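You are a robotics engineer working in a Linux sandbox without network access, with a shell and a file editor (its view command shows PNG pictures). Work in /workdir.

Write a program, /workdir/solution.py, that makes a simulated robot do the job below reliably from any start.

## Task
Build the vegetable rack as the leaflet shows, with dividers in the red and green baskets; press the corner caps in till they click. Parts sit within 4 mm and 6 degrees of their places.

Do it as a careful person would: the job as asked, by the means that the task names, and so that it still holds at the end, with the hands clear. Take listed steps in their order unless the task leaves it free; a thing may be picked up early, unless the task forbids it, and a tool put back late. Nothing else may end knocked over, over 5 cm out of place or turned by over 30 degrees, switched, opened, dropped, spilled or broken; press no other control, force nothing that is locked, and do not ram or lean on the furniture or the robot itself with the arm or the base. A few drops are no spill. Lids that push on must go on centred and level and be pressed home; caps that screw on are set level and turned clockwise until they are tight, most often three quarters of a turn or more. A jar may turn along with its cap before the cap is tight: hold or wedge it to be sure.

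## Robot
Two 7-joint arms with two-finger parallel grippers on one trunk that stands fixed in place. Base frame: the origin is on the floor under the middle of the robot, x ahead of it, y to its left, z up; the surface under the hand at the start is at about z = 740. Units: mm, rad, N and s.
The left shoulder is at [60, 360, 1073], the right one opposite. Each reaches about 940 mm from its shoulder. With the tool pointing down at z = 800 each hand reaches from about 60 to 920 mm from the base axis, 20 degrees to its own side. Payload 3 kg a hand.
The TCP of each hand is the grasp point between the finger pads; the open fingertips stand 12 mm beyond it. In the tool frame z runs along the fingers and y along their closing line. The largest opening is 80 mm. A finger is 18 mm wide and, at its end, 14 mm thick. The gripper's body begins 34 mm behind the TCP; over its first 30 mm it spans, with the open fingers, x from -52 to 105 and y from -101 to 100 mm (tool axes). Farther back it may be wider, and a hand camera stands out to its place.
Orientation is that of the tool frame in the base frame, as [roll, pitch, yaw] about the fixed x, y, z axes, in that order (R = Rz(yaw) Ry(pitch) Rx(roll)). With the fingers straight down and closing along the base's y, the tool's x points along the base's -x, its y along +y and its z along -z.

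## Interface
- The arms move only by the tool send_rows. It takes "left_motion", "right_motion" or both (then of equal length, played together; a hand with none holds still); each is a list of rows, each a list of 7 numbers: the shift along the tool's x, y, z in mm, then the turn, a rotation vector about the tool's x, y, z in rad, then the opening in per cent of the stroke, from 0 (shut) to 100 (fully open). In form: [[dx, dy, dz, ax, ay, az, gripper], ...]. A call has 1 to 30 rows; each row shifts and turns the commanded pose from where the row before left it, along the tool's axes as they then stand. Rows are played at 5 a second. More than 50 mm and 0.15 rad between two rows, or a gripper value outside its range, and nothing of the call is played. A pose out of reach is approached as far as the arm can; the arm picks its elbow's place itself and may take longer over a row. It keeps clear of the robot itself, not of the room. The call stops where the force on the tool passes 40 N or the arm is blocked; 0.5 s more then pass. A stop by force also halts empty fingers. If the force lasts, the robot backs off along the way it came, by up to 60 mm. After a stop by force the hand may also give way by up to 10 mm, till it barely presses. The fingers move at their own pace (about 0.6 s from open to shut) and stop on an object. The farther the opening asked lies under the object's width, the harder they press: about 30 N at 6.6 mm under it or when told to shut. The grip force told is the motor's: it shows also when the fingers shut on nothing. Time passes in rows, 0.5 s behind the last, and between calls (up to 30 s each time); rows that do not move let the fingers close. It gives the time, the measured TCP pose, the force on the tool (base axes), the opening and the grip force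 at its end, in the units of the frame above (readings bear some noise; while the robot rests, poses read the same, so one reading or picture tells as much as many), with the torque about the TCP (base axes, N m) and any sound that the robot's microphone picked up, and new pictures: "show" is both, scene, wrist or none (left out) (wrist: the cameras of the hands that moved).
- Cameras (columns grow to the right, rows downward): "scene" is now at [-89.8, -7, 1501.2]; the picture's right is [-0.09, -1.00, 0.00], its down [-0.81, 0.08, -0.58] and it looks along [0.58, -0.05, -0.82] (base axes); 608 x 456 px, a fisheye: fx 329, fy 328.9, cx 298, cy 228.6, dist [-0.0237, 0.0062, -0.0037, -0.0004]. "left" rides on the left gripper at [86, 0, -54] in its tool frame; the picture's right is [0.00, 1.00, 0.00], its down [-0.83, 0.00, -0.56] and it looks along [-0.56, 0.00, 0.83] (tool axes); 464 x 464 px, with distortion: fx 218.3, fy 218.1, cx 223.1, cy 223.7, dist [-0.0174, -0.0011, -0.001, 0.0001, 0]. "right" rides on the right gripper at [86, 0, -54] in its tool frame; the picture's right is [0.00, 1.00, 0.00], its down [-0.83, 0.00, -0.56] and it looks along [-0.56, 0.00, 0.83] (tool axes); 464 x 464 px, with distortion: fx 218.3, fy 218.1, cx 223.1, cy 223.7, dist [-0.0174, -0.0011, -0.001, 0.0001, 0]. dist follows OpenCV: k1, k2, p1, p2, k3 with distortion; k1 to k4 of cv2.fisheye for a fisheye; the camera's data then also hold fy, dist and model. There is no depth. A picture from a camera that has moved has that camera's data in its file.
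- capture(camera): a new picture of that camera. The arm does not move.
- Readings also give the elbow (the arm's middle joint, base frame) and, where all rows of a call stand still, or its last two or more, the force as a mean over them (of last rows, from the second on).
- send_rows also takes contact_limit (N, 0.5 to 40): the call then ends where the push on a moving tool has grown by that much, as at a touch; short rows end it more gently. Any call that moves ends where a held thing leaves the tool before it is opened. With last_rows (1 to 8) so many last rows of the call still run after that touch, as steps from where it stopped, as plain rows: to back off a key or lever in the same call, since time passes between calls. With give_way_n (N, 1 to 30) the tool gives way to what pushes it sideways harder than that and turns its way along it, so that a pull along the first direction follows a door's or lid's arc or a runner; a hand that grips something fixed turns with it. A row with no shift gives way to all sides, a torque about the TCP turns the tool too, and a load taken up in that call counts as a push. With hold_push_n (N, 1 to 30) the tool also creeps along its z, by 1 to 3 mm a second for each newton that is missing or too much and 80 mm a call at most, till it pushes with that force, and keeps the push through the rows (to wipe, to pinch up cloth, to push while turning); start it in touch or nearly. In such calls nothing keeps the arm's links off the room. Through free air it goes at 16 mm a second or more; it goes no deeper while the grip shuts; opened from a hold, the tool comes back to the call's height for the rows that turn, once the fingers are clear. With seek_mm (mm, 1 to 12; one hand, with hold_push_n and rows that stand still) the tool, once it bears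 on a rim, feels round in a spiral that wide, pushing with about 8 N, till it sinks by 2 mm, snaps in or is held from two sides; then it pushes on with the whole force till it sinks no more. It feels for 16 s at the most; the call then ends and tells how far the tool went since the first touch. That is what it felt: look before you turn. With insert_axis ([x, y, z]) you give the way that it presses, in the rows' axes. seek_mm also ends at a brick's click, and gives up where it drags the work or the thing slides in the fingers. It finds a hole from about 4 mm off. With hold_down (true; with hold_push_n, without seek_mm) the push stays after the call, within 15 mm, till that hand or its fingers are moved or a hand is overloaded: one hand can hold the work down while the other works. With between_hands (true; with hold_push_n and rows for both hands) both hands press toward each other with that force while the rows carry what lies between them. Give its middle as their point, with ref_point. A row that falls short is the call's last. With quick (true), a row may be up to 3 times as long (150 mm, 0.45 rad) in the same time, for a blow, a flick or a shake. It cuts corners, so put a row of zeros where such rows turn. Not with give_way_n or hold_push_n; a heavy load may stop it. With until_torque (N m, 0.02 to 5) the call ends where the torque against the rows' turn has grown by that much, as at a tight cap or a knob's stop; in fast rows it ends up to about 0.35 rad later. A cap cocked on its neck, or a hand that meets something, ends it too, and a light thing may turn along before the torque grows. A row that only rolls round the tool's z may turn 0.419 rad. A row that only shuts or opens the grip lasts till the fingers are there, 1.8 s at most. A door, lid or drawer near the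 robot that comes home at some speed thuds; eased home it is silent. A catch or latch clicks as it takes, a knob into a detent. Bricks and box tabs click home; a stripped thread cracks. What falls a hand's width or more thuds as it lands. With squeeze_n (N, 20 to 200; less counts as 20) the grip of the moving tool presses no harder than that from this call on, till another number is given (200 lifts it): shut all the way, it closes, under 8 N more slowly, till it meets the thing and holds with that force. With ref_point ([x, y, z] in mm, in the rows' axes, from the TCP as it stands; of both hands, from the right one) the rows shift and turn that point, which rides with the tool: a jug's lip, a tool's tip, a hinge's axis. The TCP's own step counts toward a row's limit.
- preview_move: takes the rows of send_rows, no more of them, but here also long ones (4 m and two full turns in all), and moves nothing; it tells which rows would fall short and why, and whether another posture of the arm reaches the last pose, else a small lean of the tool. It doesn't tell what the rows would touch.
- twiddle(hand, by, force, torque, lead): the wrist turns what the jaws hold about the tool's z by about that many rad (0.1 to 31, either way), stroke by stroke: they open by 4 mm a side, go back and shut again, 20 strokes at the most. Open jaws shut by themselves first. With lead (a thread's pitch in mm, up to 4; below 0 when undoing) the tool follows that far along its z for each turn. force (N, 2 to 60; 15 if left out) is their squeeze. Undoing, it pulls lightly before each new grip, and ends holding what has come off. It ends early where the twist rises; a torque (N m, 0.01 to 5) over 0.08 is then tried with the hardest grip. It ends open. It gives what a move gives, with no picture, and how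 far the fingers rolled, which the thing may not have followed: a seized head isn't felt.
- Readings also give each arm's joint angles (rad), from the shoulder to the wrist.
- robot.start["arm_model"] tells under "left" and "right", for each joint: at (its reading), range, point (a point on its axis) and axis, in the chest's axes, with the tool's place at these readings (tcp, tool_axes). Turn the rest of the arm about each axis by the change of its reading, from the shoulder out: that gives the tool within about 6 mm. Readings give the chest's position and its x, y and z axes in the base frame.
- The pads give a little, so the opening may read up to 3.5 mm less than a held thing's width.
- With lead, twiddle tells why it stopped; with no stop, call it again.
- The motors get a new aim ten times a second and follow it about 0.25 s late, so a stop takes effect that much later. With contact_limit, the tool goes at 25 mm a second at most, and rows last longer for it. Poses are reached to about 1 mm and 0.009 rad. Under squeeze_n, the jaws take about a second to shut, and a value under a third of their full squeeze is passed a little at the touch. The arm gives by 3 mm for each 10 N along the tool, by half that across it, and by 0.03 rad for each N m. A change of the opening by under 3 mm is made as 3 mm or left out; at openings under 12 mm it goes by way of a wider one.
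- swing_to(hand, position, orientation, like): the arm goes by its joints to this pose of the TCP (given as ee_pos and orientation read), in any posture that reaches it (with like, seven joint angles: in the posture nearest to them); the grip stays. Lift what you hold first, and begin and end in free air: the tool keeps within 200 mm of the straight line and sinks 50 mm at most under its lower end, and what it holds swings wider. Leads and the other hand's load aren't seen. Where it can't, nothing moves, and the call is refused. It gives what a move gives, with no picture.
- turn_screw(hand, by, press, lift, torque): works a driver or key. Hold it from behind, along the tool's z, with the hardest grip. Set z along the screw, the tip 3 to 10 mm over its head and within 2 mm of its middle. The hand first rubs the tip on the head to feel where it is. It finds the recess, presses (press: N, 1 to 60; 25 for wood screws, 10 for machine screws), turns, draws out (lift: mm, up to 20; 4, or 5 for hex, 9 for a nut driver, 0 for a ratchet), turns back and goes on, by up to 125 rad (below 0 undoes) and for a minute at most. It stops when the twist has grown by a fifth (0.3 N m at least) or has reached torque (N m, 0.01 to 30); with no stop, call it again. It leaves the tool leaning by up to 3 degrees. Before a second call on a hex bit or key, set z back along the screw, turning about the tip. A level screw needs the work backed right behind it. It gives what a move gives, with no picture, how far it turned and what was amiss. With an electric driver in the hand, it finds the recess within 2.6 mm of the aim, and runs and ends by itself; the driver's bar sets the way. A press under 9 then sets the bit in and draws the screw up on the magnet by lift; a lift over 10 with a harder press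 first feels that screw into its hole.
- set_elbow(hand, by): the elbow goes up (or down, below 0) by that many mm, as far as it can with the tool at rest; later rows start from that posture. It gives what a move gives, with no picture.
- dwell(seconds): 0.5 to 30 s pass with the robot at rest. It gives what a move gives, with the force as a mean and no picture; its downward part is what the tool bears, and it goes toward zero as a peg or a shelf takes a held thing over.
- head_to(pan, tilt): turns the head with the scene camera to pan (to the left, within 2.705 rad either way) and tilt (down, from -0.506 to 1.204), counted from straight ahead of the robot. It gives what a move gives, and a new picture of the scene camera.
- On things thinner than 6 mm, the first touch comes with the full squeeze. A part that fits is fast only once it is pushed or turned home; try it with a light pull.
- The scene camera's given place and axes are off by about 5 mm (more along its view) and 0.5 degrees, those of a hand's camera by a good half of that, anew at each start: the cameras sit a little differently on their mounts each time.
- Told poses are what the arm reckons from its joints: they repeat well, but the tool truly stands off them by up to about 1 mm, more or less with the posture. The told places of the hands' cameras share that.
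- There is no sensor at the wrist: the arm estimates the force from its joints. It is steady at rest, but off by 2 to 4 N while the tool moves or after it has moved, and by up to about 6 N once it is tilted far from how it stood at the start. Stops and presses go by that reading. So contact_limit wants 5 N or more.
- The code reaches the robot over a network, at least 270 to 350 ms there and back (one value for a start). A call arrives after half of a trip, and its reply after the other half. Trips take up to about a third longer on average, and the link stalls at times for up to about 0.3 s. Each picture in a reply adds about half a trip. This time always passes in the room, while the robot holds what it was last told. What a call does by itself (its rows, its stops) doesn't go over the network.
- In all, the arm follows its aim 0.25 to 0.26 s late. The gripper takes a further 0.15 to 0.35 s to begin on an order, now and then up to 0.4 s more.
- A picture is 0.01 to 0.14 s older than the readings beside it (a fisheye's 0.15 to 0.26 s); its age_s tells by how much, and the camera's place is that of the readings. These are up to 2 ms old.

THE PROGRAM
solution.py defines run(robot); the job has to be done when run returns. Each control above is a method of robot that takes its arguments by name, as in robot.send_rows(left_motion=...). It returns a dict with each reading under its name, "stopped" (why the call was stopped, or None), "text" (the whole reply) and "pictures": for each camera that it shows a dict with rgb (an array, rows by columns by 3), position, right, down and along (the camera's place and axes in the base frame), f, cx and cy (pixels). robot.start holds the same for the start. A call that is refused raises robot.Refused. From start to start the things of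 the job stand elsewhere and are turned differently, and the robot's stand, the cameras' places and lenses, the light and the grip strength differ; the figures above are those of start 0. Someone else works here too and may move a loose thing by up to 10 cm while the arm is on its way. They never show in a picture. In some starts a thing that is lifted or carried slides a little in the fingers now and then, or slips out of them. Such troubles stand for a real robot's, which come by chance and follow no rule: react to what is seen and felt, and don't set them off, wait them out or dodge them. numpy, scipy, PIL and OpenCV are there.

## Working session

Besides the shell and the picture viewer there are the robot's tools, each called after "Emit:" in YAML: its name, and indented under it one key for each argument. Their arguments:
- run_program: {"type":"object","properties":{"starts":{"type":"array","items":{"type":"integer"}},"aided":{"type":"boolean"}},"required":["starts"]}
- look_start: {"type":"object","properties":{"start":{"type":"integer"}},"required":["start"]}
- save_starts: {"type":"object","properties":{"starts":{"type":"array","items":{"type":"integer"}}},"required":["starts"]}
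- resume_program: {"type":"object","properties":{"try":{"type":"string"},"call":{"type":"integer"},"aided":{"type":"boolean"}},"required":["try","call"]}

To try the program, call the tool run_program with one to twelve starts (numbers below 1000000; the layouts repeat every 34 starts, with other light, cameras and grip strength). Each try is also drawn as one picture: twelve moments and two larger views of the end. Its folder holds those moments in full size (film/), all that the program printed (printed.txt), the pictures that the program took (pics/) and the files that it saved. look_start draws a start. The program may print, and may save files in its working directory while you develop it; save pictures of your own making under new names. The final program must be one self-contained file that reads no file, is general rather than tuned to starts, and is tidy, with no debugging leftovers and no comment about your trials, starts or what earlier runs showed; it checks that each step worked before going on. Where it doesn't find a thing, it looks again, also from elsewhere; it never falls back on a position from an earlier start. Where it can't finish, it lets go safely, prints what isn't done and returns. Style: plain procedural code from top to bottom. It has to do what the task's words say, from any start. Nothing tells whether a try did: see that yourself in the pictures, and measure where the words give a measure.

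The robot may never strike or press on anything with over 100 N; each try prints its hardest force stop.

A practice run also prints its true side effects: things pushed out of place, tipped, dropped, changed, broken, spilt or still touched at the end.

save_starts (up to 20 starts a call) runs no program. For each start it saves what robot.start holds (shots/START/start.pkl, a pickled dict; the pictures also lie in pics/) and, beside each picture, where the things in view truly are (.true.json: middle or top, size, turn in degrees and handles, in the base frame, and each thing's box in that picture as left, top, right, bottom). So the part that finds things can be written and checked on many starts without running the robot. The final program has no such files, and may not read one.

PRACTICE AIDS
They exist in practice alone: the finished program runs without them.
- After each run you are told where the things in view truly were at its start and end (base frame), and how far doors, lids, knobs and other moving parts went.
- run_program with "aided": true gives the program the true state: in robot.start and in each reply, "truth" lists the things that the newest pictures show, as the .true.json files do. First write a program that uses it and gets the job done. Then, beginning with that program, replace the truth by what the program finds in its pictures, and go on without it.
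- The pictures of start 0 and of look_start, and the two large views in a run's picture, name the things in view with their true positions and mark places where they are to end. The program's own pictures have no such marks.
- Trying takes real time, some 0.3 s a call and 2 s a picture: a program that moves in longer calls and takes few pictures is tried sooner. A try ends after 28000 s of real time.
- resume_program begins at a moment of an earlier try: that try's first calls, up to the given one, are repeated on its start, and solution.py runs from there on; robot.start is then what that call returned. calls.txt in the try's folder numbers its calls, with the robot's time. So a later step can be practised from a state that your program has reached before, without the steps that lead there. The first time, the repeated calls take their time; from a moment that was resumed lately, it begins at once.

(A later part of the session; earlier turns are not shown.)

```bash
cd /workdir/dev; cat a_shapes.py b_vision.py
```

```text
"""Build the vegetable rack: dividers, posts, baskets and caps in the leaflet's order.

Poses are 4x4 matrices in the base frame (mm, rad). Every part is found by matching a
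model of its edges to the pictures, and looked at again before it is gripped, while it
is held over its place, and after it has been let go.
"""
import contextlib
import functools
import itertools
import re

import cv2
import numpy as np
from scipy.ndimage import maximum_filter1d
from scipy.optimize import least_squares
from scipy.spatial.transform import Rotation

# ---------------------------------------------------------------- the kit's measures

TABLE = 740.0
BOARD = 752.0
HOLDER_TOP = 772.0
RING_TOP = 767.5
RED_RIM = 810.0
RACK_TOP = 1047.0
BASKET_HEIGHT = 50.0
BASKET_FLOOR = 46.0
WALL = (111.2, 66.2)
SOCKETS = [(sx * 103.0, sy * 58.0) for sx in (-1, 1) for sy in (-1, 1)]
SLOTS = (-36.3, 36.3)
POST_BODY = 60.0
DIVIDER_HALF = (63.5, 2.0, 28.0)
POST_PROFILE = [(0, -48), (5, -48), (7.4, -44), (7.4, -30), (11, -30),
                (11, 30), (7.4, 30), (7.4, 44), (5, 48), (0, 48)]
CAP_PROFILE = [(0, -12), (4.8, -12), (7, -8.5), (7, 0), (12.5, 0), (12.5, 10), (9.7, 15), (0, 15)]
BASKETS = ("red", "yellow", "green")
KIT = dict(red=1, yellow=1, green=1, divider=4, post=8, cap=4)
NAMES = {kind: kind + " basket" * (kind in BASKETS) for kind in KIT}

X, Y, Z = np.eye(3)


# ---------------------------------------------------------------- poses

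def pose(position=(0, 0, 0), turn=(0, 0, 0)):
    T = np.eye(4)
    T[:3, :3] = Rotation.from_rotvec(np.array(turn, float)).as_matrix()
    T[:3, 3] = position
    return T


def inverse(T):
    out = np.eye(4)
    out[:3, :3] = T[:3, :3].T
    out[:3, 3] = -T[:3, 3] @ T[:3, :3]
    return out


def apply(T, points):
    return np.asarray(points, float) @ T[:3, :3].T + T[:3, 3]


def shifted(T, by):
    return pose(by) @ T


def turn_of(T):
    return Rotation.from_matrix(T[:3, :3]).as_rotvec()


def unit(v):
    return v / np.maximum(np.linalg.norm(v, axis=-1, keepdims=True), 1e-9)


def distance(A, B):
    return np.linalg.norm(A[:3, 3] - B[:3, 3])


def heading(T):
    return np.arctan2(T[1, 0], T[0, 0])


def grid(*axes):
    return np.array(list(itertools.product(*axes)), float)


def span(reach, step):
    count = int(round(reach / step))
    return np.arange(-count, count + 1) * step


def box(x0, x1, y0, y1, z0, z1):
    return np.sort(np.array([[x0, y0, z0], [x1, y1, z1]], float), axis=0)


def box_points(corners, step):
    """Points on the faces of a box."""
    points = grid(*[np.linspace(a, b, int((b - a) / step) + 2) for a, b in corners.T])
    return points[np.isclose(points[:, None], corners).any(axis=(1, 2))]


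# ---------------------------------------------------------------- shapes
# An edge sample is (point, normal of one face, normal of the other, is it on the outline).
# It shows where just one of its faces looks at the camera; a crease always shows.

def crease(point, face, outward):
    return point, face + 0.01 * outward, -face + 0.01 * outward, False


def lathe_edges(profile, centre=(0, 0, 0), facets=32, step=6.0):
    profile = np.array(profile, float)
    runs = np.diff(profile, axis=0)
    slopes = unit(runs[:, ::-1] * [1, -1])
    edges = []
    for angle in np.arange(facets) * 2 * np.pi / facets:
        out, left, right = [np.array([np.cos(angle + d), np.sin(angle + d), 0])
                            for d in (0, np.pi / facets, -np.pi / facets)]
        for k, (run, (nr, nz)) in enumerate(zip(runs, slopes)):
            count = int(np.ceil(abs(run[1]) / step))
            for r, z in profile[k] + run * (np.arange(count)[:, None] + 0.5) / max(count, 1):
                edges.append((centre + r * out + z * Z, nr * left + nz * Z, nr * right + nz * Z, True))
            if k and runs[k - 1, 0] * run[1] > runs[k - 1, 1] * run[0]:
                (r, z), (pr, pz) = profile[k], slopes[k - 1]
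                edges.append((centre + r * out + z * Z, pr * out + pz * Z, nr * out + nz * Z, True))
    return edges


def circle_creases(radius, centre, inward=False, count=24):
    outs = [np.array([np.cos(a), np.sin(a), 0]) for a in np.arange(count) * 2 * np.pi / count]
    return [crease(centre + radius * out, Z, -out if inward else out) for out in outs]


def make_shape(edges, boxes, cloud):
    points, first, second, outline = (np.array(column) for column in zip(*edges))
    return dict(points=points, first=first, second=second, outline=outline, boxes=np.array(boxes),
                cloud=np.unique(np.round(cloud), axis=0), radius=np.linalg.norm(points, axis=1).max())


def lathe_shape(profile, creases=()):
    boxes = [box(-0.7 * r0, 0.7 * r0, -0.7 * r0, 0.7 * r0, z0, z1)
             for (r0, z0), (r1, z1) in zip(profile, profile[1:]) if r0 == r1]
    cloud = [edge[0] for edge in lathe_edges(profile, facets=12, step=8.0)]
    return make_shape(lathe_edges(profile) + list(creases), boxes, cloud)


def divider_shape():
    half = np.array(DIVIDER_HALF)
    edges = []
    for along, a, b in ((0, 1, 2), (2, 0, 1), (1, 2, 0)):
        stations = span(half[along] - 4, 5.0) if along != 1 else span(0.8, 0.4)
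        for sa, sb, s in grid((-1, 1), (-1, 1), stations):
            na, nb = sa * np.eye(3)[a], sb * np.eye(3)[b]
            point = s * np.eye(3)[along] + (half[a] - 0.1) * na + (half[b] - 0.1) * nb
            edges.append((point, na, nb, True))
            if along == 1:
                edges += [crease(point, na, nb)] * 2
    solid = np.array([-half, half])
    return make_shape(edges, [solid * [0.99, 0.8, 0.98]], box_points(solid, 8.0))


def basket_shape():
    """The origin is in the middle of the rim, x runs along the long walls."""
    low = -BASKET_HEIGHT
    edges, boxes = [], [box(-110, 110, -65, 65, low + 0.5, -BASKET_FLOOR - 0.5)]
    for x, y in SOCKETS:
        centre = np.array([x, y, 0])
        tube = lathe_edges([(0, low), (12, low), (12, 0), (0, 0)], centre, step=12.0)
        edges += [edge for edge in tube if ((edge[0] - centre)[:2] * np.sign([x, y])).max() > 9]
        edges += circle_creases(8.9, centre, inward=True) + circle_creases(11.9, centre)
        boxes.append(box(x - 8.4, x + 8.4, y - 8.4, y + 8.4, low + 0.5, -1))
    for s in (-1, 1):
        for out, along, middle, reach in ((s * X, Y, WALL[0], 42), (s * Y, X, WALL[1], 84)):
            for station in span(reach, 7.0):
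                top = middle * out + station * along
                edges += [(top + 1.7 * out, Z, out, True), (top + 1.7 * out + low * Z, -Z, out, True),
                          crease(top + 1.7 * out, Z, out), crease(top - 1.7 * out, Z, -out)]
            ends = [(middle + d) * out + d * (reach + 6) * along for d in (-1, 1)]
            boxes.append(np.sort([ends[0] + (low + 0.5) * Z, ends[1] - Z], axis=0))
    for i, j in grid(range(-7, 8), range(-3, 4)):
        for side in (X, -X, Y, -Y):
            edges.append((np.array([12 * i, 12.57 * j, -BASKET_FLOOR]) + side * [2.9, 3.1, 0], Z, -side, False))
    cloud = [box_points(solid, 9.0) for solid in boxes] + [[edge[0] for edge in edges if not edge[3]]]
    return make_shape(edges, boxes, np.vstack(cloud))


SHAPES = dict.fromkeys(BASKETS, basket_shape())
SHAPES["post"] = lathe_shape(POST_PROFILE, circle_creases(11, 30 * Z))
SHAPES["cap"] = lathe_shape(CAP_PROFILE, circle_creases(9.7, 15 * Z, count=40))
SHAPES["divider"] = divider_shape()


def finger_boxes(width):
    gap = width / 2
    tiers = ((9, 0, 14, -8, 12), (10, 8, 22, -20, -8), (11, 13, 29, -34, -20))
    return [box(-half, half, s * (gap + inner), s * (gap + outer), z0, z1)
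            for half, inner, outer, z0, z1 in tiers for s in (-1, 1)]


def finger_cloud(width):
    return np.vstack([box_points(solid, 4.0) for solid in finger_boxes(width)])


HOLDERS = dict(post=box(-11, 11, -11, 11, -48, -31), divider=box(-67, 67, -6, 6, -28, -8))
HAND_BOXES = [box(-18, 18, -101, 101, -100, -34), box(-24, 24, -101, 101, -100, -44),
              box(-53, 70, -18, 18, -95, -62), box(-53, -24, -18, 18, -90, -44),
              box(68, 106, -18, 18, -85, -46), box(-45, 45, -45, 45, -290, -80),
              box(-75, 45, -75, 75, -155, -105)]


# ---------------------------------------------------------------- pictures

# For each kind: the step that counts as a clear outline, and weights on log red, green, blue and 1.
# The least of these sums sets the kind off from its surroundings.
CONTRAST = dict(red=(0.3, [(1, -1, 0, 0)]), yellow=(0.2, [(-1.4, 2, -0.6, 0)]), green=(0.25, [(-1, 1, 0, 0)]),
                divider=(0.4, [(-1, 0, 1, 0)]), wood=(0.3, [(1, 0, -1, 0)]),
                post=(0.22, [(-0.5, 0, 1, 0), (1, -0.5, 0, 0.1), (1, 0, -0.5, 0.2)]),
                cap=(0.26, [(-1, 0, 0.7, 0), (0.7, -1, 0, 0.15), (0.7, 0, -1, 0.3)]))


def make_view(picture, mount=np.eye(4), tool=None, width=0.0, top=RED_RIM):
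    """A picture with its camera's pose, the pixels that the hand hides, and how high the rack stands."""
    camera = np.eye(4)
    axes = np.column_stack([picture["right"], picture["down"], picture["along"]])
    camera[:3, :3] = Rotation.from_matrix(axes).as_matrix()
    camera[:3, 3] = picture["position"]
    rgb = picture["rgb"].astype(np.float32)
    if tool is not None:
        hand_grey = np.median(rgb[-35:-8, 100:-100], axis=(0, 1)) + 10
        rgb *= np.clip(hand_grey.mean() / hand_grey, 0.87, 1.15)
    view = dict(rgb=rgb, log=np.log(rgb + 10), glare=picture["rgb"][..., :2].min(-1) > 243,
                camera=camera @ mount, tool=tool, top=top, layers={},
                f=np.array([picture["f"], picture["fy"]]), centre=np.array([picture["cx"], picture["cy"]]),
                dist=np.array(picture["dist"], float), fisheye=picture["model"] == "fisheye")
    clear = np.zeros(rgb.shape[:2], np.uint8)
    clear[3:-3, 3:-3] = 1
    if tool is not None:
        for solid in finger_boxes(width):
            corners = project(view, apply(tool, grid(*solid.T)))
            cv2.fillConvexPoly(clear, cv2.convexHull(np.round(corners).astype(np.int32)), 0)
        clear[int(project(view, apply(tool, [17, 0, -34]))[1]):] = 0
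    view["clear"] = cv2.erode(clear, np.ones((5, 5), np.uint8)).astype(np.float32)
    return view


def project(view, points):
    x, y, z = np.moveaxis(apply(inverse(view["camera"]), points), -1, 0)
    k = view["dist"]
    if view["fisheye"]:
        r = np.hypot(x, y) + 1e-9
        angle = np.arctan2(r, z)
        scale = angle * np.polyval([k[3], k[2], k[1], k[0], 1], angle ** 2) / r
        u, v = x * scale, y * scale
    else:
        z = np.maximum(z, 0.4 * np.hypot(x, y) + 1e-6)
        x, y = x / z, y / z
        r2 = x * x + y * y
        scale = np.polyval([k[4], k[1], k[0], 1], r2)
        u = x * scale + 2 * k[2] * x * y + k[3] * (r2 + 2 * x * x)
        v = y * scale + 2 * k[3] * x * y + k[2] * (r2 + 2 * y * y)
    return np.stack([u, v], axis=-1) * view["f"] + view["centre"]


def sample(image, pixels):
    """The image's values at these pixels, zero outside it."""
    flat = pixels.reshape(-1, 2).astype(np.float32)
    padded = np.resize(flat, (len(flat) // 1000 + 1, 1000, 2))
    values = cv2.remap(image, padded, None, cv2.INTER_LINEAR)
    return values.reshape(-1, *image.shape[2:])[:len(flat)].reshape(pixels.shape[:-1] + image.shape[2:])


def layers(view, kind):
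    """For one kind: its contrast channel, the pixels that have its colour, and those that may be its body."""
    if kind not in view["layers"]:
        smooth = cv2.GaussianBlur(view["rgb"], (0, 0), 0.7)
        hue, sat, value = np.moveaxis(cv2.cvtColor(smooth / 255, cv2.COLOR_RGB2HSV), -1, 0)
        wood = (hue > 16) & (hue < 42) & (sat > 0.2) & (value > 0.15)
        wood_hue, wood_value = (np.median(hue[wood]), np.median(value[wood])) if wood.sum() > 500 else (30, 0.5)
        red, green, blue = np.moveaxis(np.log(smooth + 10), -1, 0)
        grey = (abs(green - (red + blue) / 2) < 0.13) & (abs(red - blue) < 0.28)
        mask = dict(red=((hue < 13) | (hue > 340)) & (sat > 0.3),
                    yellow=(hue > wood_hue + 7) & (hue < 75) & (sat > 0.3) | view["glare"],
                    green=(hue > 85) & (hue < 160) & (sat > 0.27),
                    divider=(hue > 195) & (hue < 255) & (sat > 0.2),
                    post=grey & (value > 0.6 * wood_value), wood=wood,
                    cap=grey & (value < 1.1 * wood_value) | (value < 0.45 * wood_value) & (sat < 0.6))[kind]
        step, weights = CONTRAST[kind]
        channel = cv2.transform(view["log"], np.float32(weights) / step).reshape(*mask.shape, -1).min(-1)
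        body = mask = mask.astype(np.float32)
        if kind in BASKETS:
            body = cv2.morphologyEx(mask, cv2.MORPH_CLOSE, np.ones((7, 7)))
        elif kind in ("post", "cap"):
            far, near = (view["f"][0] / max(view["camera"][2, 3] - level, 90) for level in (RED_RIM, view["top"]))
            blurred = cv2.GaussianBlur(channel, (0, 0), 1.6 * far)
            body = mask * (cv2.morphologyEx(blurred, cv2.MORPH_TOPHAT, np.ones((int(40 * near),) * 2)) > 0.55)
        view["layers"] = {kind: (channel, mask, body)}
    return view["layers"][kind]


# ---------------------------------------------------------------- matching shapes to pictures

def contours(view, kind, poses, chosen):
    """Of the chosen edge samples, those that show at each pose: pose number, sample, point, normal."""
    shape = SHAPES[kind]
    points, first, second = shape["points"][chosen], shape["first"][chosen], shape["second"][chosen]
    eyes = np.einsum("kji,kj->ki", poses[:, :3, :3], view["camera"][:3, 3] - poses[:, :3, 3])
    a = (points * first).sum(1) - eyes @ first.T
    b = (points * second).sum(1) - eyes @ second.T
    k, i = np.nonzero(a * b < 0)
    normals = unit(first[i] * abs(b[k, i])[:, None] + second[i] * abs(a[k, i])[:, None])
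    turns, origins = poses[k, :3, :3], poses[k, :3, 3]
    points, normals = np.einsum("kij,kj->ki", turns, points[i]) + origins, np.einsum("kij,kj->ki", turns, normals)
    bare = (kind not in HOLDERS) | (origins[:, 2] < HOLDER_TOP) | (points[:, 2] > HOLDER_TOP)
    return k[bare], chosen[i[bare]], points[bare], normals[bare]


def hidden(view, points, kind, T, grow, behind=0.0):
    """Which points a part at T hides from the camera; with behind, also those that it stands behind."""
    local = inverse(T)
    start = apply(local, points)[:, None]
    way = apply(local, view["camera"][:3, 3]) - start + 1e-9
    boxes = SHAPES[kind]["boxes"]
    a, b = (boxes[:, 0] - grow - start) / way, (boxes[:, 1] + grow - start) / way
    enter, leave = np.minimum(a, b).max(-1), np.maximum(a, b).min(-1)
    return ((enter < leave) & (leave > -behind) & (enter < 1)).any(1)


def unhidden(view, points, others):
    """Which points lie in the picture and are hidden neither by the hand nor by the other parts."""
    shown = sample(view["clear"], project(view, points)) > 0.99
    if len(others) and shown.any():
        eye = view["camera"][:3, 3]
        middles = np.array([other["pose"][:3, 3] for other in others]) - eye
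        radii = np.array([SHAPES[other["kind"]]["radius"] for other in others]) + 3
        close = (middles ** 2).sum(1)[:, None] - (middles @ unit(points - eye).T) ** 2 < radii[:, None] ** 2
        for n in np.flatnonzero((close & shown).any(1)):
            test = close[n] & shown
            shown[test] = ~hidden(view, points[test], others[n]["kind"], others[n]["pose"], 3.0)
    return shown


def colour_step(view, kind, inner, outer):
    """How much each pair of pixels looks like the inside and the outside of this kind of part."""
    channel, mask, _ = layers(view, kind)
    step = np.clip(sample(channel, inner) - sample(channel, outer), -0.5, 1)
    return np.minimum(step, step * sample(mask, inner))


def any_step(view, kind, inner, outer):
    return np.tanh(np.linalg.norm(sample(view["log"], inner) - sample(view["log"], outer), axis=-1) / 0.3)


def shape_scores(views, kind, poses, evidence, slack, others=(), stride=1):
    """For each pose, the share of its edges that the views bear out to within slack (mm)."""
    chosen = np.flatnonzero(SHAPES[kind]["outline"] | (evidence is any_step))[::stride]
    total, seen, drawn = np.zeros((3, len(poses)))
    for view, first in itertools.product(views, range(0, len(poses), 400)):
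        k, _, points, normals = contours(view, kind, poses[first:first + 400], chosen)
        inner, outer = project(view, points - slack * normals), project(view, points + slack * normals)
        shown = unhidden(view, points, others) & (sample(view["clear"], outer) > 0.5)
        total += np.bincount(k + first, shown * evidence(view, kind, inner, outer), len(poses))
        seen += np.bincount(k + first, shown, len(poses))
        drawn += np.bincount(k + first, None, len(poses))
    return total / np.maximum(seen, drawn / len(views) * min(0.45 * len(views) - 0.15, 1.2) + 1)


def edge_offsets(view, kind, T, window, others):
    """The shape's visible edge samples, how many pixels off the picture's edges lie, and their clarity."""
    shape = SHAPES[kind]
    _, i, points, normals = contours(view, kind, T[None], np.arange(len(shape["points"])))
    shown = unhidden(view, points, others) & ~hidden(view, points + 0.3 * normals, kind, T, 0.0)
    shown &= ~(shape["outline"][i] & hidden(view, points + normals, kind, T, 0.0, 1.0))
    i, points, normals = i[shown], points[shown], normals[shown]
    gain = np.minimum(view["f"][0] / np.linalg.norm(points - view["camera"][:3, 3], axis=1), 1.5)
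    steps = span(window + 0.75, 0.25)
    pixels = project(view, points[:, None] + normals[:, None] * (steps / gain[:, None])[..., None])
    colour, channel = sample(view["rgb"], pixels), sample(layers(view, kind)[0], pixels)
    strength = np.linalg.norm(colour[:, 6:] - colour[:, :-6], axis=2) / (colour.mean((1, 2))[:, None] + 40)
    reversed_outline = shape["outline"][i, None] & (channel[:, 6:] - channel[:, :-6] > 0.1)
    strength[reversed_outline] *= 0.3
    steps = steps[3:-3]
    peak = np.zeros_like(strength)
    peak[:, 1:-1] = strength[:, 1:-1] * (strength[:, 1:-1] >= np.maximum(strength[:, 2:], strength[:, :-2]))
    best = (peak * np.exp(-0.5 * (steps / window) ** 2)).argmax(1)
    near = np.maximum(strength - 0.7 * peak[np.arange(len(best)), best][:, None], 0) \
        * (abs(steps - steps[best][:, None]) <= 1)
    offsets = (near * steps).sum(1) / (near.sum(1) + 1e-9)
    clarity = np.clip(peak[np.arange(len(best)), best] / 0.08 - 0.6, 0, 1)
    return points, normals * gain[:, None], gain * shape["outline"][i], offsets, clarity


def varied(T, moves, axes):
    """T shifted along and turned about the given axes by each of the moves."""
    poses = np.tile(T, (len(moves), 1, 1))
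    poses[:, :3, :3] = Rotation.from_rotvec(moves[:, 3:] @ axes.T).as_matrix() @ T[:3, :3]
    poses[:, :3, 3] += moves[:, :3] @ axes.T
    return poses


def refine(views, kind, T, freedom, others, axes):
    """Fit the pose to the pictures' edges. Returns it and the share of edge samples that agree.

    A seventh unknown lets the whole outline swell a little, as blur and glare make it do.
    """
    stiffness, gone = np.append(freedom, 0.3) ** -2.0, np.zeros(7)
    for window in (3, 2.5, 2, 1.5, 1.5):
        points, normals, swell, offsets, clarity = (
            np.concatenate(column) for column in zip(*[edge_offsets(v, kind, T, window, others) for v in views]))
        rows = np.column_stack([normals @ axes, np.cross(points - T[:3, 3], normals) @ axes, swell])
        step = np.zeros(7)
        for scale in (window, window / 2, window / 3):
            weights = clarity / (1 + ((offsets - rows @ step) / scale) ** 2) ** 2 / (0.5 + window / 2) ** 2
            step = np.linalg.solve((rows.T * weights) @ rows + np.diag(stiffness),
                                   (rows.T * weights) @ offsets - gone * stiffness)
        T = varied(T, step[None, :6], axes)[0]
        gone[:6] += step[:6]
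    return T, (clarity * np.exp(-((offsets - rows @ step) / 1.2) ** 2)).sum() / max(len(offsets), 40)


def fit(views, kind, guess, freedom, others=(), axes=np.eye(3)):
    """The best pose near the guess, and its quality. Freedom: how far off it may be along and about the axes."""
    freedom = np.array(freedom, float)
    lever = np.repeat([1, SHAPES[kind]["radius"]], 3)
    cloud = apply(guess, SHAPES[kind]["cloud"][::5])
    views = sorted(views, key=lambda view: -unhidden(view, cloud, others).sum())[:4]

    def merit(result):
        move = np.array([result[0][:3, 3] - guess[:3, 3], turn_of(result[0] @ inverse(guess))]) @ axes
        return result[1] - 0.03 * np.log1p(np.sum((4 * move.ravel() / freedom) ** 2))

    best = refine(views, kind, guess, freedom / 4, others, axes)
    for evidence, step, slack in ((colour_step, 2.5, 2.0), (any_step, 1.5, 1.0)):
        moves = grid(*[span(reach, step) if reach > 2.5 else [0] for reach in freedom * lever])
        poses = varied(best[0], moves / lever, axes)
        stride = 3 if len(poses) > 3000 or kind in BASKETS else 1
        scores = shape_scores(views, kind, poses, evidence, slack, others, stride)
        for _ in range(min(4, len(poses))):
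            top = scores.argmax()
            best = max(best, refine(views, kind, poses[top], freedom / 4, others, axes), key=merit)
            scores[abs(moves - moves[top]).max(1) < 3] = -1
    return best


def calibrate(views, fits):
    """From one basket's apparent pose in several views: the camera's true mount, and the basket's pose."""
    corners = grid((-100, 100), (-60, 60), (-BASKET_HEIGHT, 0))
    level = pose([*fits[0][:2, 3], RED_RIM], heading(fits[0]) * Z)
    doubt = np.array([3, 3, 3, 0.006, 0.006, 0.006, 10, 10, 0.1, 0.0003, 0.0003, 0.1])

    def misfit(change):
        mount, basket = pose(*change[:6].reshape(2, 3)), level @ pose(*change[6:].reshape(2, 3))
        errors = [project(dict(view, camera=view["camera"] @ mount), apply(basket, corners))
                  - project(view, apply(T, corners)) for view, T in zip(views, fits)]
        return np.append(errors, change / doubt)

    change = least_squares(misfit, np.zeros(12), x_scale=doubt).x
    return pose(*change[:6].reshape(2, 3)), level @ pose(*change[6:].reshape(2, 3))


# ---------------------------------------------------------------- finding parts

def turned_round(T, period, step):
    return [pose(turn=yaw * Z) @ T for yaw in np.arange(0, period - 1e-6, step)]


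SPINS = turned_round(np.eye(4), 2 * np.pi, np.pi / 12)
HALF_TURNS = turned_round(np.eye(4), 2 * np.pi, np.pi)

# The ways in which each kind can rest on a level surface, and points well inside its body.
RESTS = dict.fromkeys(BASKETS, [turned_round(pose(BASKET_HEIGHT * Z), np.pi, np.pi / 60)])
RESTS["red"] = [turned_round(pose((RED_RIM - BOARD) * Z), np.pi, np.pi / 60)]
RESTS["post"] = [[pose(48 * Z)], turned_round(pose(11 * Z, np.pi / 2 * Y), np.pi, np.pi / 30)]
RESTS["divider"] = [turned_round(pose(28 * Z), np.pi, np.pi / 60),
                    turned_round(pose(2 * Z, np.pi / 2 * X), np.pi, np.pi / 60)]
RESTS["cap"] = [[pose(12 * Z)], turned_round(pose(11 * Z, 1.08 * Y), 2 * np.pi, np.pi / 8),
                turned_round(pose(12.5 * Z, np.pi / 2 * Y), 2 * np.pi, np.pi / 8), [pose(15 * Z, np.pi * Y)]]
PROBES = dict.fromkeys(BASKETS, grid((-90, 90), (-45, 45), [-25]))
PROBES.update(post=grid([0], [0], (-20, 36)), divider=grid((-50, 50), [0], [15]), cap=grid([0], [0], [9]))


def quality_of(match):
    return match[1]


def on_colour(views, kind, points):
    """Which points have the kind's colour in a good share of the views that take them in, and not just in one."""
    votes, seen = np.zeros((2, len(points)))
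    for view in views:
        pixels = project(view, points)
        shown = sample(view["clear"], pixels) > 0.99
        seen += shown
        votes += shown * (sample(layers(view, kind)[2], pixels) > 0.5)
    return votes >= np.maximum(0.4 * seen, min(len(views), 2))


def detect(views, kind, area, levels, others, count):
    """The best matches for this kind resting in the area (x0, x1, y0, y1), as (pose, quality)."""
    step = 5.0 if kind in BASKETS else 3.0
    spots = grid(np.arange(*area[:2], step), np.arange(*area[2:], step), levels)
    poses = [np.empty((0, 4, 4))]
    for rests in RESTS[kind]:
        coloured = spots[on_colour(views, kind, spots + rests[0][:3, 3])]
        for rest in rests:
            kept = coloured
            for probe in apply(rest, PROBES[kind]):
                kept = kept[on_colour(views, kind, kept + probe)]
            poses.append(varied(rest, np.hstack([kept, 0 * kept]), np.eye(3)))
    poses = np.concatenate(poses)
    scores = shape_scores(views, kind, poses, colour_step, 0.7 * step, others, 3)
    found = []
    while len(poses) and scores.max() > 0.2 and len(found) < count + 2:
        near = np.linalg.norm(poses[:, :3, 3] - poses[scores.argmax(), :3, 3], axis=1) < 24
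        ranked = np.flatnonzero(near)[np.argsort(-scores[near])]
        rivals = ranked[np.sort(np.unique(poses[ranked, 2, 2:].round(1), axis=0, return_index=True)[1])[:3]]
        choices = [settle(views, kind, poses[n], step, others) for n in rivals if scores[n] > 0.7 * scores.max()]
        if kind in BASKETS:
            T, quality = polish(views, kind, poses[rivals[0]], others)
            choices.append((T, quality - 0.05))
        found.append(max(choices, key=quality_of))
        scores[near] = 0
    return sorted(found, key=quality_of, reverse=True)[:count]


def rated(views, kind, T, agreement, others):
    """The pose with a quality that counts both its edges and its colour."""
    weights = (0.62, 0.3) if kind in BASKETS else (0.5, 0.5)
    return T, np.dot(weights, [agreement, shape_scores(views, kind, T[None], colour_step, 2.0, others)[0]])


def settle(views, kind, guess, reach, others):
    """Fit a part that may have shifted and turned on a level surface."""
    spins = kind in ("post", "cap") and abs(guess[2, 2]) > 0.99
    turn = 1e-3 if spins else min(reach, 6) / SHAPES[kind]["radius"]
    return rated(views, kind, *fit(views, kind, guess, [reach, reach, 1.5, 0.01, 0.01, turn], others), others)


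def polish(views, kind, T, others):
    """Fit all six freedoms from a rough guess, in ever finer steps."""
    lever = np.repeat([1, SHAPES[kind]["radius"] / 1.5], 3)
    chance = np.random.default_rng(0)
    for slack in (5, 4, 4, 3, 3, 2, 2):
        moves = chance.normal(size=(250, 6)) * np.linspace(0, slack, 250)[:, None]
        poses = varied(T, moves / lever, np.eye(3))
        T = poses[shape_scores(views, kind, poses, colour_step, slack, others, 3).argmax()]
    for _ in range(2):
        T, agreement = refine(views, kind, T, 2 / lever, others, np.eye(3))
    return rated(views, kind, T, agreement, others)


def blanked(view, parts):
    """The view with these parts blanked out."""
    clear = view["clear"].copy()
    for part in parts:
        pixels = project(view, apply(part["pose"], SHAPES[part["kind"]]["cloud"]))
        outline = cv2.convexHull(np.round(pixels).astype(np.int32))
        cv2.fillConvexPoly(clear, outline, 0)
        cv2.polylines(clear, [outline], True, 0, 4)
    return dict(view, clear=clear)


def detect_tumbled(views, kind, area, top, others, guesses):
    """The best matches for this kind lying any way up in the area, no higher than top, or near the guesses."""
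    spots = grid(np.arange(*area[:2], 5.0), np.arange(*area[2:], 5.0), np.arange(TABLE, top, 5.0))
    spots = spots[on_colour(views, kind, spots)]
    if len(spots):
        chance, count = np.random.default_rng(0), 300000
        spots, turns = chance.choice(spots, count), Rotation.from_quat(chance.normal(size=(count, 4)))
        kept = np.arange(count)
        for probe in PROBES[kind]:
            kept = kept[on_colour(views, kind, spots[kept] + turns.apply(probe)[kept])]
        poses = varied(np.eye(4), np.hstack([spots, turns.as_rotvec()])[kept], np.eye(3))
        corners = np.vstack([grid(*solid.T) for solid in SHAPES[kind]["boxes"][:3]])
        poses = poses[poses[:, 2, 3] + (poses[:, 2, :3] @ corners.T).min(1) > TABLE - 5][:15000]
        scores = shape_scores(views, kind, poses, colour_step, 5.0, others, 3)
        guesses = [*guesses, *poses[np.argsort(-scores)[:10]]]
    matches = []
    for T, quality in (polish(views, kind, guess, others) for guess in guesses):
        in_sight = max(unhidden(view, apply(T, SHAPES[kind]["cloud"]), others).mean() for view in views)
        matches.append((T, quality - 0.05 - max(0.7 - in_sight, 0)))
    return matches
```

```bash
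cd /workdir/dev; cat c_arms.py d_survey.py
```

```text
# ---------------------------------------------------------------- the arms' geometry

SIDES = dict(left=1, right=-1)
DOWN = pose(turn=np.pi * Y)
EASY_STRETCH = 700.0
PARKED = [-0.85, -0.45, 0, 2.33, 0, 1.27, -0.35]
HAND_CLOUD = np.vstack([box_points(solid, 14.0) for solid in HAND_BOXES])
TOOL_CLOUD = np.vstack([HAND_CLOUD, finger_cloud(50)])


def shoulder(hand):
    return np.array([60.0, SIDES[hand] * 360.0, 1073.0])


def hanging(position, yaw=0.0, lean=0.0):
    """A pose with the fingers pointing down, or leaning towards the camera's side."""
    return pose(position, yaw * Z) @ pose(turn=lean * Y) @ DOWN


def wrist_centres(hand, poses):
    axis = poses[:, :3, 2]
    flange = poses[:, :3, 3] - 207 * axis
    back = shoulder(hand) - flange
    return flange + 88 * unit(back - (back * axis).sum(1, keepdims=True) * axis)


def stretch(hand, poses):
    return np.linalg.norm(wrist_centres(hand, poses) - shoulder(hand), axis=1)


def forearm_points(hand, poses):
    """Points along the forearm's axis, with the elbow up."""
    wrists, length = wrist_centres(hand, poses), stretch(hand, poses)[:, None]
    back = (shoulder(hand) - wrists) / length
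    cosine = np.clip((length ** 2 + 393 ** 2 - 327 ** 2) / (2 * 393 * length), -1, 1)
    along = cosine * back + np.sqrt(1 - cosine ** 2) * unit(Z - back * back[:, 2:])
    return wrists[:, None] + along[:, None] * np.arange(0, 300, 60)[:, None]


def about_shoulder(hand, poses):
    """Poses as radius, bearing, height, the last joint's roll and the tool's lean (two numbers)."""
    x, y, _ = (poses[:, :3, 3] - shoulder(hand)).T
    bearing = np.arctan2(y, x)
    turns = Rotation.from_rotvec(-bearing[:, None] * Z) * Rotation.from_matrix(poses[:, :3, :3])
    axis = turns.apply(Z)
    lean = unit(np.cross(-Z, axis)) * np.arccos(np.clip(-axis[:, 2:], -1, 1))
    ahead = (Rotation.from_rotvec(-lean) * turns).apply(-X)
    roll = (SIDES[hand] * np.arctan2(ahead[:, 1], ahead[:, 0]) + 3.93) % (2 * np.pi) - 3.93
    return np.column_stack([np.hypot(x, y), bearing, poses[:, 2, 3], roll, lean[:, :2]])


def arc(hand, start, goal, widest):
    """Poses from start to goal round the shoulder, within a radius, rolling the way that the last joint can."""
    a, b = about_shoulder(hand, np.array([start, goal]))
    corners = [a, np.append(min(a[0], widest), a[1:]), np.append(min(b[0], widest), b[1:]), b]
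    stations = [a]
    for a, b in zip(corners, corners[1:]):
        length = np.linalg.norm((b - a) * [1, max(a[0], b[0]), 1, 280, 280, 280])
        stations += list(np.linspace(a, b, int(np.ceil(length / 38)) + 1)[1:])
    return np.array([pose(shoulder(hand) * [1, 1, 0], bearing * Z) @ pose([radius, 0, z], [*lean, 0])
                     @ hanging([0, 0, 0], SIDES[hand] * roll) for radius, bearing, z, roll, *lean in stations])


def within_reach(hand, T, pivot):
    """T, leaned about the pivot just enough to be easy for the arm."""
    axis = unit(np.cross(Z, T[:3, 3] - shoulder(hand)))
    poses = np.array([pose(pivot, lean * axis) @ shifted(T, -np.array(pivot))
                      for lean in sorted(span(0.7, 0.05), key=abs)])
    return poses[np.maximum(abs(stretch(hand, poses) - 475), 205).argmin()]


# ---------------------------------------------------------------- keeping clear

MAP_CORNER, MAP_SIZE, MAP_CELL = np.array([0, -800]), (600, 800), 2.0


def map_cells(points):
    cells = np.round((points[..., :2] - MAP_CORNER) / MAP_CELL).astype(int)
    return tuple(np.moveaxis(np.clip(cells, 0, np.array(MAP_SIZE) - 1), -1, 0))


def add_to_map(heights, points):
    np.maximum.at(heights, map_cells(points), points[:, 2])


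def rims(cell):
    """The heights of the rack's baskets so far."""
    return [part["pose"][2, 3] for part in cell["parts"] if part["fitted"] and part["kind"] in BASKETS]


def relief(cell, skip=None):
    """A map of how high the things on the table stand, and a hand that waits to pass something on."""
    heights = cell["fixtures"].copy()
    if cell["waiting"]:
        cloud = np.vstack([HAND_CLOUD, finger_cloud(jaw_width(cell, cell["waiting"]))])
        add_to_map(heights, apply(tool_pose(cell, cell["waiting"]), cloud))
    for part in cell["parts"]:
        if part is not skip:
            add_to_map(heights, apply(part["pose"], SHAPES[part["kind"]]["cloud"]))
    return heights


def backdrop(view, centre):
    """A map of the pale things that rise behind the board: the leaflet and the wall."""
    points = np.column_stack([grid(*map(range, MAP_SIZE)) * MAP_CELL + MAP_CORNER, np.full(np.prod(MAP_SIZE), TABLE)])
    paleness = sample(layers(view, "post")[0], project(view, points))
    usual = np.median(paleness[np.linalg.norm(points[:, :2] - centre[:2], axis=1) < 300])
    pale = ((paleness > usual + 1.6) & (points[:, 0] > centre[0] + 80)).reshape(MAP_SIZE).astype(np.uint8)
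    pale = cv2.morphologyEx(pale, cv2.MORPH_OPEN, np.ones((5, 5)))
    pale = np.maximum.accumulate(cv2.morphologyEx(pale, cv2.MORPH_CLOSE, np.ones((35, 35))), axis=0)
    return np.float32(pale * np.minimum(TABLE + 30 + 4 * MAP_CELL * np.cumsum(pale, axis=0), 1020))


def padded(heights, margin):
    """The map with everything on it grown by the margin."""
    cells = max(round(margin / MAP_CELL), 1)
    square = np.ones((2 * int(0.42 * cells) + 1,) * 2)
    diamond = cv2.getStructuringElement(cv2.MORPH_CROSS, (3, 3))
    return cv2.dilate(cv2.dilate(heights, square), diamond, iterations=cells - int(0.42 * cells)) + margin


def rise_needed(heights, points):
    """How far each set of points has to rise to lie above the map."""
    return (heights[map_cells(points)] - points[..., 2]).max(1)


def carried(poses, cloud):
    return cloud @ poses[:, :3, :3].transpose(0, 2, 1) + poses[:, None, :3, 3]


def obstacles(cell, load=None):
    """The maps that the hand and the forearm keep above on their way."""
    heights = np.maximum(relief(cell, load), RED_RIM) + cell["allowance"]
    return padded(heights, 22), padded(heights, 85)


def rise_to_clear(maps, hand, poses, cloud=TOOL_CLOUD):
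    return np.maximum(rise_needed(maps[0], carried(poses, cloud)), rise_needed(maps[1], forearm_points(hand, poses)))


def route(cell, hand, start, goal, load=None, held=None):
    """Poses from start to goal that keep the arm, and a load at its pose in the hand, above everything."""
    maps, ways = obstacles(cell, load), []
    cloud = np.vstack([TOOL_CLOUD, apply(held, SHAPES[load["kind"]]["cloud"])]) if load else TOOL_CLOUD
    for widest in (2000, 760, 720, 680, 640, 600):
        poses = arc(hand, start, goal, widest)
        needed = poses[:, 2, 3] + rise_to_clear(maps, hand, poses, cloud)
        ridge = np.minimum(np.maximum.accumulate(needed), np.maximum.accumulate(needed[::-1])[::-1])
        poses[:, 2, 3] = np.maximum(poses[:, 2, 3], maximum_filter1d(ridge, 3))
        ways.append((stretch(hand, poses).max(), poses))
        if ways[-1][0] < EASY_STRETCH:
            break
    return [start, *min(ways, key=lambda way: round(way[0] / 3))[1], goal]


# ---------------------------------------------------------------- moving and looking

class Hitch(Exception):
    """A step went wrong in a way that calls for a fresh look and another try."""


class Failure(Exception):
    """The job can't be finished."""


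def tool_pose(cell, hand):
    T = pose(cell["reading"][hand + "_ee_pos"])
    T[:3, :3] = Rotation.from_euler("xyz", cell["reading"][hand + "_orientation"]).as_matrix()
    return T


def jaw_width(cell, hand):
    return cell["reading"][hand + "_gripper_width"]


def rows_through(poses, opening, step=45.0, turn=0.145):
    rows = []
    for change in (inverse(A) @ B for A, B in zip(poses, poses[1:])):
        shift, spin = change[:3, 3], turn_of(change)
        count = int(np.ceil(max(np.linalg.norm(shift) / step, np.linalg.norm(spin) / turn) - 1e-3))
        rows += [[*Rotation.from_rotvec(-spin * k / count).apply(shift / count), *spin / count, opening / 0.8]
                 for k in range(count)]
    return np.array(rows).tolist()


def play(cell, hand, rows, **options):
    """Play the rows. Returns whether they ended at a touch; anything else that stops them is a hitch."""
    for first in range(0, len(rows), 30):
        reading = cell["robot"].send_rows(**{hand + "_motion": rows[first:first + 30]}, show="none", **options)
        cell["reading"] = reading
        cell["clicks"] += len(re.findall("heard.*(snap|click)", reading["text"]))
        if "as much as was asked" in (reading["stopped"] or ""):
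            return True
        if reading["stopped"] or "out of reach" in reading["text"]:
            raise Hitch(f"the {hand} arm stopped: {reading['stopped'] or 'out of reach'}")
    return False


def follow(cell, hand, poses, step=45.0, **options):
    return play(cell, hand, rows_through([tool_pose(cell, hand), *poses], cell["opening"][hand], step), **options)


def lift(cell, hand, by, step=45.0, **options):
    return follow(cell, hand, [shifted(tool_pose(cell, hand), by * Z)], step, **options)


def set_jaws(cell, hand, opening):
    if opening != cell["opening"][hand]:
        cell["opening"][hand] = opening
        play(cell, hand, [[0, 0, 0, 0, 0, 0, opening / 0.8]])


def travel(cell, hand, goal):
    follow(cell, hand, route(cell, hand, tool_pose(cell, hand), goal))


def other_hand(hand):
    return "left" if hand == "right" else "right"


def park(cell, hand):
    """Take the arm to its side of the table, and straighten out its posture there."""
    spot = hanging([330, SIDES[hand] * 670, 1150], SIDES[hand] * 0.5)
    if distance(spot, tool_pose(cell, hand)) > 20:
        travel(cell, hand, spot)
    if np.abs(np.subtract(cell["reading"][hand + "_joint angles"], PARKED)[:3]).max() > 0.9:
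        angles = Rotation.from_matrix(spot[:3, :3]).as_euler("xyz")
        with contextlib.suppress(cell["robot"].Refused):
            cell["reading"] = cell["robot"].swing_to(
                hand=hand, position=spot[:3, 3].tolist(), orientation=angles.tolist(), like=PARKED)


def make_room(cell, hand):
    """Get the other arm out of this one's way."""
    if not cell["waiting"]:
        park(cell, other_hand(hand))


def look(cell, camera):
    picture = cell["robot"].capture(camera=camera)["pictures"][camera]
    if camera == "scene":
        return make_view(picture)
    return make_view(picture, cell["mounts"][camera], tool_pose(cell, camera), jaw_width(cell, camera), max(rims(cell)))


def look_from(cell, hand, T, target):
    """Go to the pose, or as near as is safe and easy while still facing the target, and take a picture."""
    make_room(cell, hand)
    cell["opening"][hand], start = 80, tool_pose(cell, hand)
    for _ in range(3):
        way = route(cell, hand, start, within_reach(hand, T, target))
        T = shifted(T, (way[-2] - way[-1])[:3, 3])
    follow(cell, hand, way[:-1])
    return look(cell, hand)


# ---------------------------------------------------------------- knowing where the parts are

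SURE = 0.55
LIKELY = 0.4
CLEAR_MATCH = dict(dict.fromkeys(BASKETS, 0.58), divider=0.7, post=0.63, cap=0.68)


def parts_of(cell, kind):
    return [part for part in cell["parts"] if part["kind"] == kind]


def all_but(cell, part):
    return [other for other in cell["parts"] if other is not part]


def underside(kind, T):
    return apply(T, SHAPES[kind]["cloud"])[:, 2].min()


def around(centre, reach):
    return centre[0] - reach, centre[0] + reach, centre[1] - reach, centre[1] + reach


def is_propped(cell, kind, T):
    """Whether a part at T would touch something that stands on the table."""
    return rise_needed(padded(relief(cell), 5), carried(T[None], SHAPES[kind]["cloud"]))[0] > 0


def plausible(cell, views, kind, T):
    """Whether a further part could lie at T: on the table or against something on it, neither sunk nor afloat."""
    if not is_new(cell, kind, T) or kind in BASKETS and T[2, 2] < 0:
        return False
    if underside(kind, T) > BOARD + 4:
        return is_propped(cell, kind, T)
    rim = np.array([[*T[:2, 3], TABLE] + (SHAPES[kind]["radius"] + 12) * spin[:3, 0] for spin in SPINS])
    return underside(kind, T) > TABLE - 4 and on_colour(views, "wood", rim).mean() > 0.25


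def is_new(cell, kind, T):
    return all(distance(T, part["pose"]) > 15 for part in parts_of(cell, kind))


def missing(cell, kind):
    return KIT[kind] - len(parts_of(cell, kind))


def find(cell, views, kind, area, levels):
    """Add the parts of this kind that the views clearly show upright. Returns spots worth a closer look."""
    leads = []
    for T, quality in detect(views, kind, area, levels, cell["parts"], missing(cell, kind) + 1):
        log("FIND", kind, round(quality, 2), T[:3, 3], T[2, 2].round(2), plausible(cell, views, kind, T))
        if missing(cell, kind) and quality > LIKELY and plausible(cell, views, kind, T):
            if quality > CLEAR_MATCH[kind] and T[2, 2] > 0.98:
                cell["parts"].append(dict(kind=kind, pose=T, fitted=False, searched=False))
            else:
                leads.append(T[:3, 3])
    return leads


def views_round(cell, centre, height=170):
    """Pictures of a spot from three sides, each from where the hand can come lowest."""
    hand = "left" if centre[1] > 0 else "right"
    bearing, maps, views = np.arctan2(*(centre - shoulder(hand))[1::-1]), obstacles(cell), []
    for side in (-1.0, 0.0, 1.0):
        poses = np.array([pose(centre, (bearing + side + yaw) * Z) @ hanging([-back, 0, height])
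                          for back, yaw in grid((45, 100), (0, -0.3, 0.3))])
        rises = np.maximum(rise_to_clear(maps, hand, poses), 0) // 25
        views.append(look_from(cell, hand, poses[rises.argmin()], centre))
    return views


def best_match(cell, views, kind, spot, reach, guesses=()):
    """The best match for a further part of this kind within reach of the spot."""
    top, others = max(rims(cell)), cell["parts"]
    levels = {BOARD} if kind in BASKETS else {TABLE, BOARD, min(rims(cell)) - BASKET_FLOOR, top - BASKET_FLOOR,
                                              dict(divider=HOLDER_TOP, post=top - 18, cap=top - 12)[kind]}
    rest = [blanked(view, parts_of(cell, kind)) for view in views]
    matches = detect(rest, kind, around(spot, reach), list(levels), others, 2)
    matches += [(T, quality - 0.05 * (not is_propped(cell, kind, T)))
                for T, quality in detect_tumbled(rest, kind, around(spot, reach), top + 130, others, guesses)]
    log("NOTE search", kind, spot, [(round(q, 2), M[:3, 3], M[2, 2].round(2), plausible(cell, views, kind, M)) for M, q in sorted(matches, key=quality_of)[::-1][:3]])
    return max([(None, 0)] + [match for match in matches if plausible(cell, views, kind, match[0])], key=quality_of)


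def search(cell, kind, leads):
    """Find a missing part, looking first round the leads and then all over the table."""
    x, y = parts_of(cell, "red")[0]["pose"][:2, 3]
    spots = sorted(grid((x - 190, x + 20), (y + 290, y, y - 290)),
                   key=lambda spot: np.linalg.norm(spot - [*leads, (x, y)][0][:2]))
    heights, best = padded(relief(cell), 15), (None, SURE)
    for spot in [*leads, *spots]:
        spot = np.array([*spot[:2], np.clip(heights[map_cells(spot)] - 70, BOARD, max(rims(cell)))])
        T, quality = best_match(cell, views_round(cell, spot), kind, spot, 165)
        if quality > SURE and (kind == "cap" or np.linalg.norm(T[:3, 3] - 20 * Z - spot) > 50):
            views = views_round(cell, T[:3, 3] - 20 * Z, 110 if kind == "cap" else 170)
            T, quality = best_match(cell, views, kind, T[:3, 3], 50, [T])
        best = max(best, (T, quality), key=quality_of)
        if quality > CLEAR_MATCH[kind]:
            break
    if best[0] is None:
        raise Failure(f"a {NAMES[kind]} can't be found")
    log("NOTE found", kind, round(best[1], 2), best[0][:3, 3], best[0][2, 2].round(2), check(kind, best[0]))
    cell["parts"].append(dict(kind=kind, pose=best[0], fitted=False, searched=True))


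def shift_rack(cell, basket, T):
    """Note that this basket of the rack, and so all of the rack, stands at T."""
    turn = (heading(T) - heading(basket["pose"]) + np.pi / 2) % np.pi - np.pi / 2
    change = pose([*T[:2, 3], 0], turn * Z) @ pose(-basket["pose"][:3, 3] * [1, 1, 0])
    for part in cell["parts"]:
        if part["fitted"]:
            part["pose"] = change @ part["pose"]


def find_rack(cell):
    """Look again where the rack stands, by its top basket."""
    top = max((part for part in cell["parts"] if part["fitted"] and part["kind"] in BASKETS),
              key=lambda part: part["pose"][2, 3])
    centre, kind = top["pose"][:3, 3], top["kind"]
    views, others = views_round(cell, centre - 30 * Z), all_but(cell, top)
    matches = [settle(views, kind, top["pose"], 6, others)]
    if matches[0][1] < CLEAR_MATCH[kind] + 0.1:
        matches += detect(views, kind, around(centre, 130), [centre[2] - RESTS[kind][0][0][2, 3]], others, 1)
    T, quality = max(matches, key=quality_of)
    log("NOTE rack", round(quality, 2), T[:3, 3] - centre, check(kind, T))
    if quality < LIKELY:
        raise Failure("the rack doesn't stand as it should")
    shift_rack(cell, top, T)


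def find_baskets(cell):
    """Rough places of the baskets, from the head's camera."""
    for pan, tilt in ((0.0, 0.9), (0.15, 0.75), (-0.15, 1.05)):
        cell["reading"] = cell["robot"].head_to(pan=pan, tilt=tilt)
        scene = make_view(cell["reading"]["pictures"]["scene"])
        matches = [detect([scene], kind, (300, 950, -600, 600), [BOARD], (), 1) for kind in BASKETS]
        if matches[0]:
            cell["fixtures"] = backdrop(scene, matches[0][0][0][:3, 3])
            return [dict(kind=kind, pose=T, fitted=kind == "red", searched=False)
                    for kind, match in zip(BASKETS, matches) for T, _ in match]
    raise Failure("the red basket can't be found")


def calibrate_hand(cell, hand, red):
    """Look at the red basket from three sides to learn how this hand's camera sits. Returns the views."""
    side, views, fits = SIDES[hand], [], []
    for offset, yaw in (([-70, 50 * side, 210], 0), ([0, 0, 80], 0), ([0, 15 * side, 95], -side * np.pi / 2)):
        centre = red["pose"][:3, 3]
        views.append(look_from(cell, hand, hanging(centre + offset, yaw), centre))
        T, quality = fit(views[-1:], "red", red["pose"], [15, 15, 6, 0.015, 0.015, 0.04])
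        if quality < SURE:
            T, quality = max([(T, quality), *detect(views[-1:], "red", around(centre, 130), [BOARD], (), 1)],
                             key=quality_of)
        log("CAL", hand, round(quality, 2), T[:3, 3])
        if quality < LIKELY:
            raise Hitch("the red basket isn't where it seemed to be")
        red["pose"] = T
        fits.append(T)
    mount, red["pose"] = calibrate(views, fits)
    cell["mounts"][hand] = cell["mounts"][hand] @ mount
    return [dict(view, camera=view["camera"] @ mount) for view in views]


def survey(cell):
    """Find the kit's parts and their holders."""
    for hand in SIDES:
        park(cell, hand)
    cell["parts"] = find_baskets(cell)
    red, views = cell["parts"][0], []
    for hand, side in SIDES.items():
        views += calibrate_hand(cell, hand, red)
        for offset, lean in (([-200, 130 * side, 210], 0.3), ([-200, 330 * side, 210], 0.3), ([-110, 300 * side, 230], 0.1)):
            spot = red["pose"][:3, 3] + offset
            views.append(look_from(cell, hand, hanging(spot, 0, lean), spot - 270 * Z))
    x, y = red["pose"][:2, 3]
    areas = dict.fromkeys(list(KIT)[1:], (200, x + 150, y - 480, y + 480))
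    areas.update({basket["kind"]: around(basket["pose"][:3, 3], 30) for basket in cell["parts"][1:]})
    cell["parts"] = [red]
    leads = {kind: find(cell, views, kind, area, [BOARD, TABLE] if kind == "cap" else [BOARD])
             for kind, area in areas.items()}
    for kind, spots in leads.items():
        while missing(cell, kind):
            search(cell, kind, [spot for spot in spots if is_new(cell, kind, pose(spot))])
    cell["holders"] = [dict(part) for part in cell["parts"] if part["kind"] in HOLDERS and abs(part["pose"][2, 2]) > 0.98]
    for holder in cell["holders"]:
        upright = pose(holder["pose"][:3, 3], heading(holder["pose"]) * Z)
        add_to_map(cell["fixtures"], apply(upright, box_points(HOLDERS[holder["kind"]], 2.0)))
```

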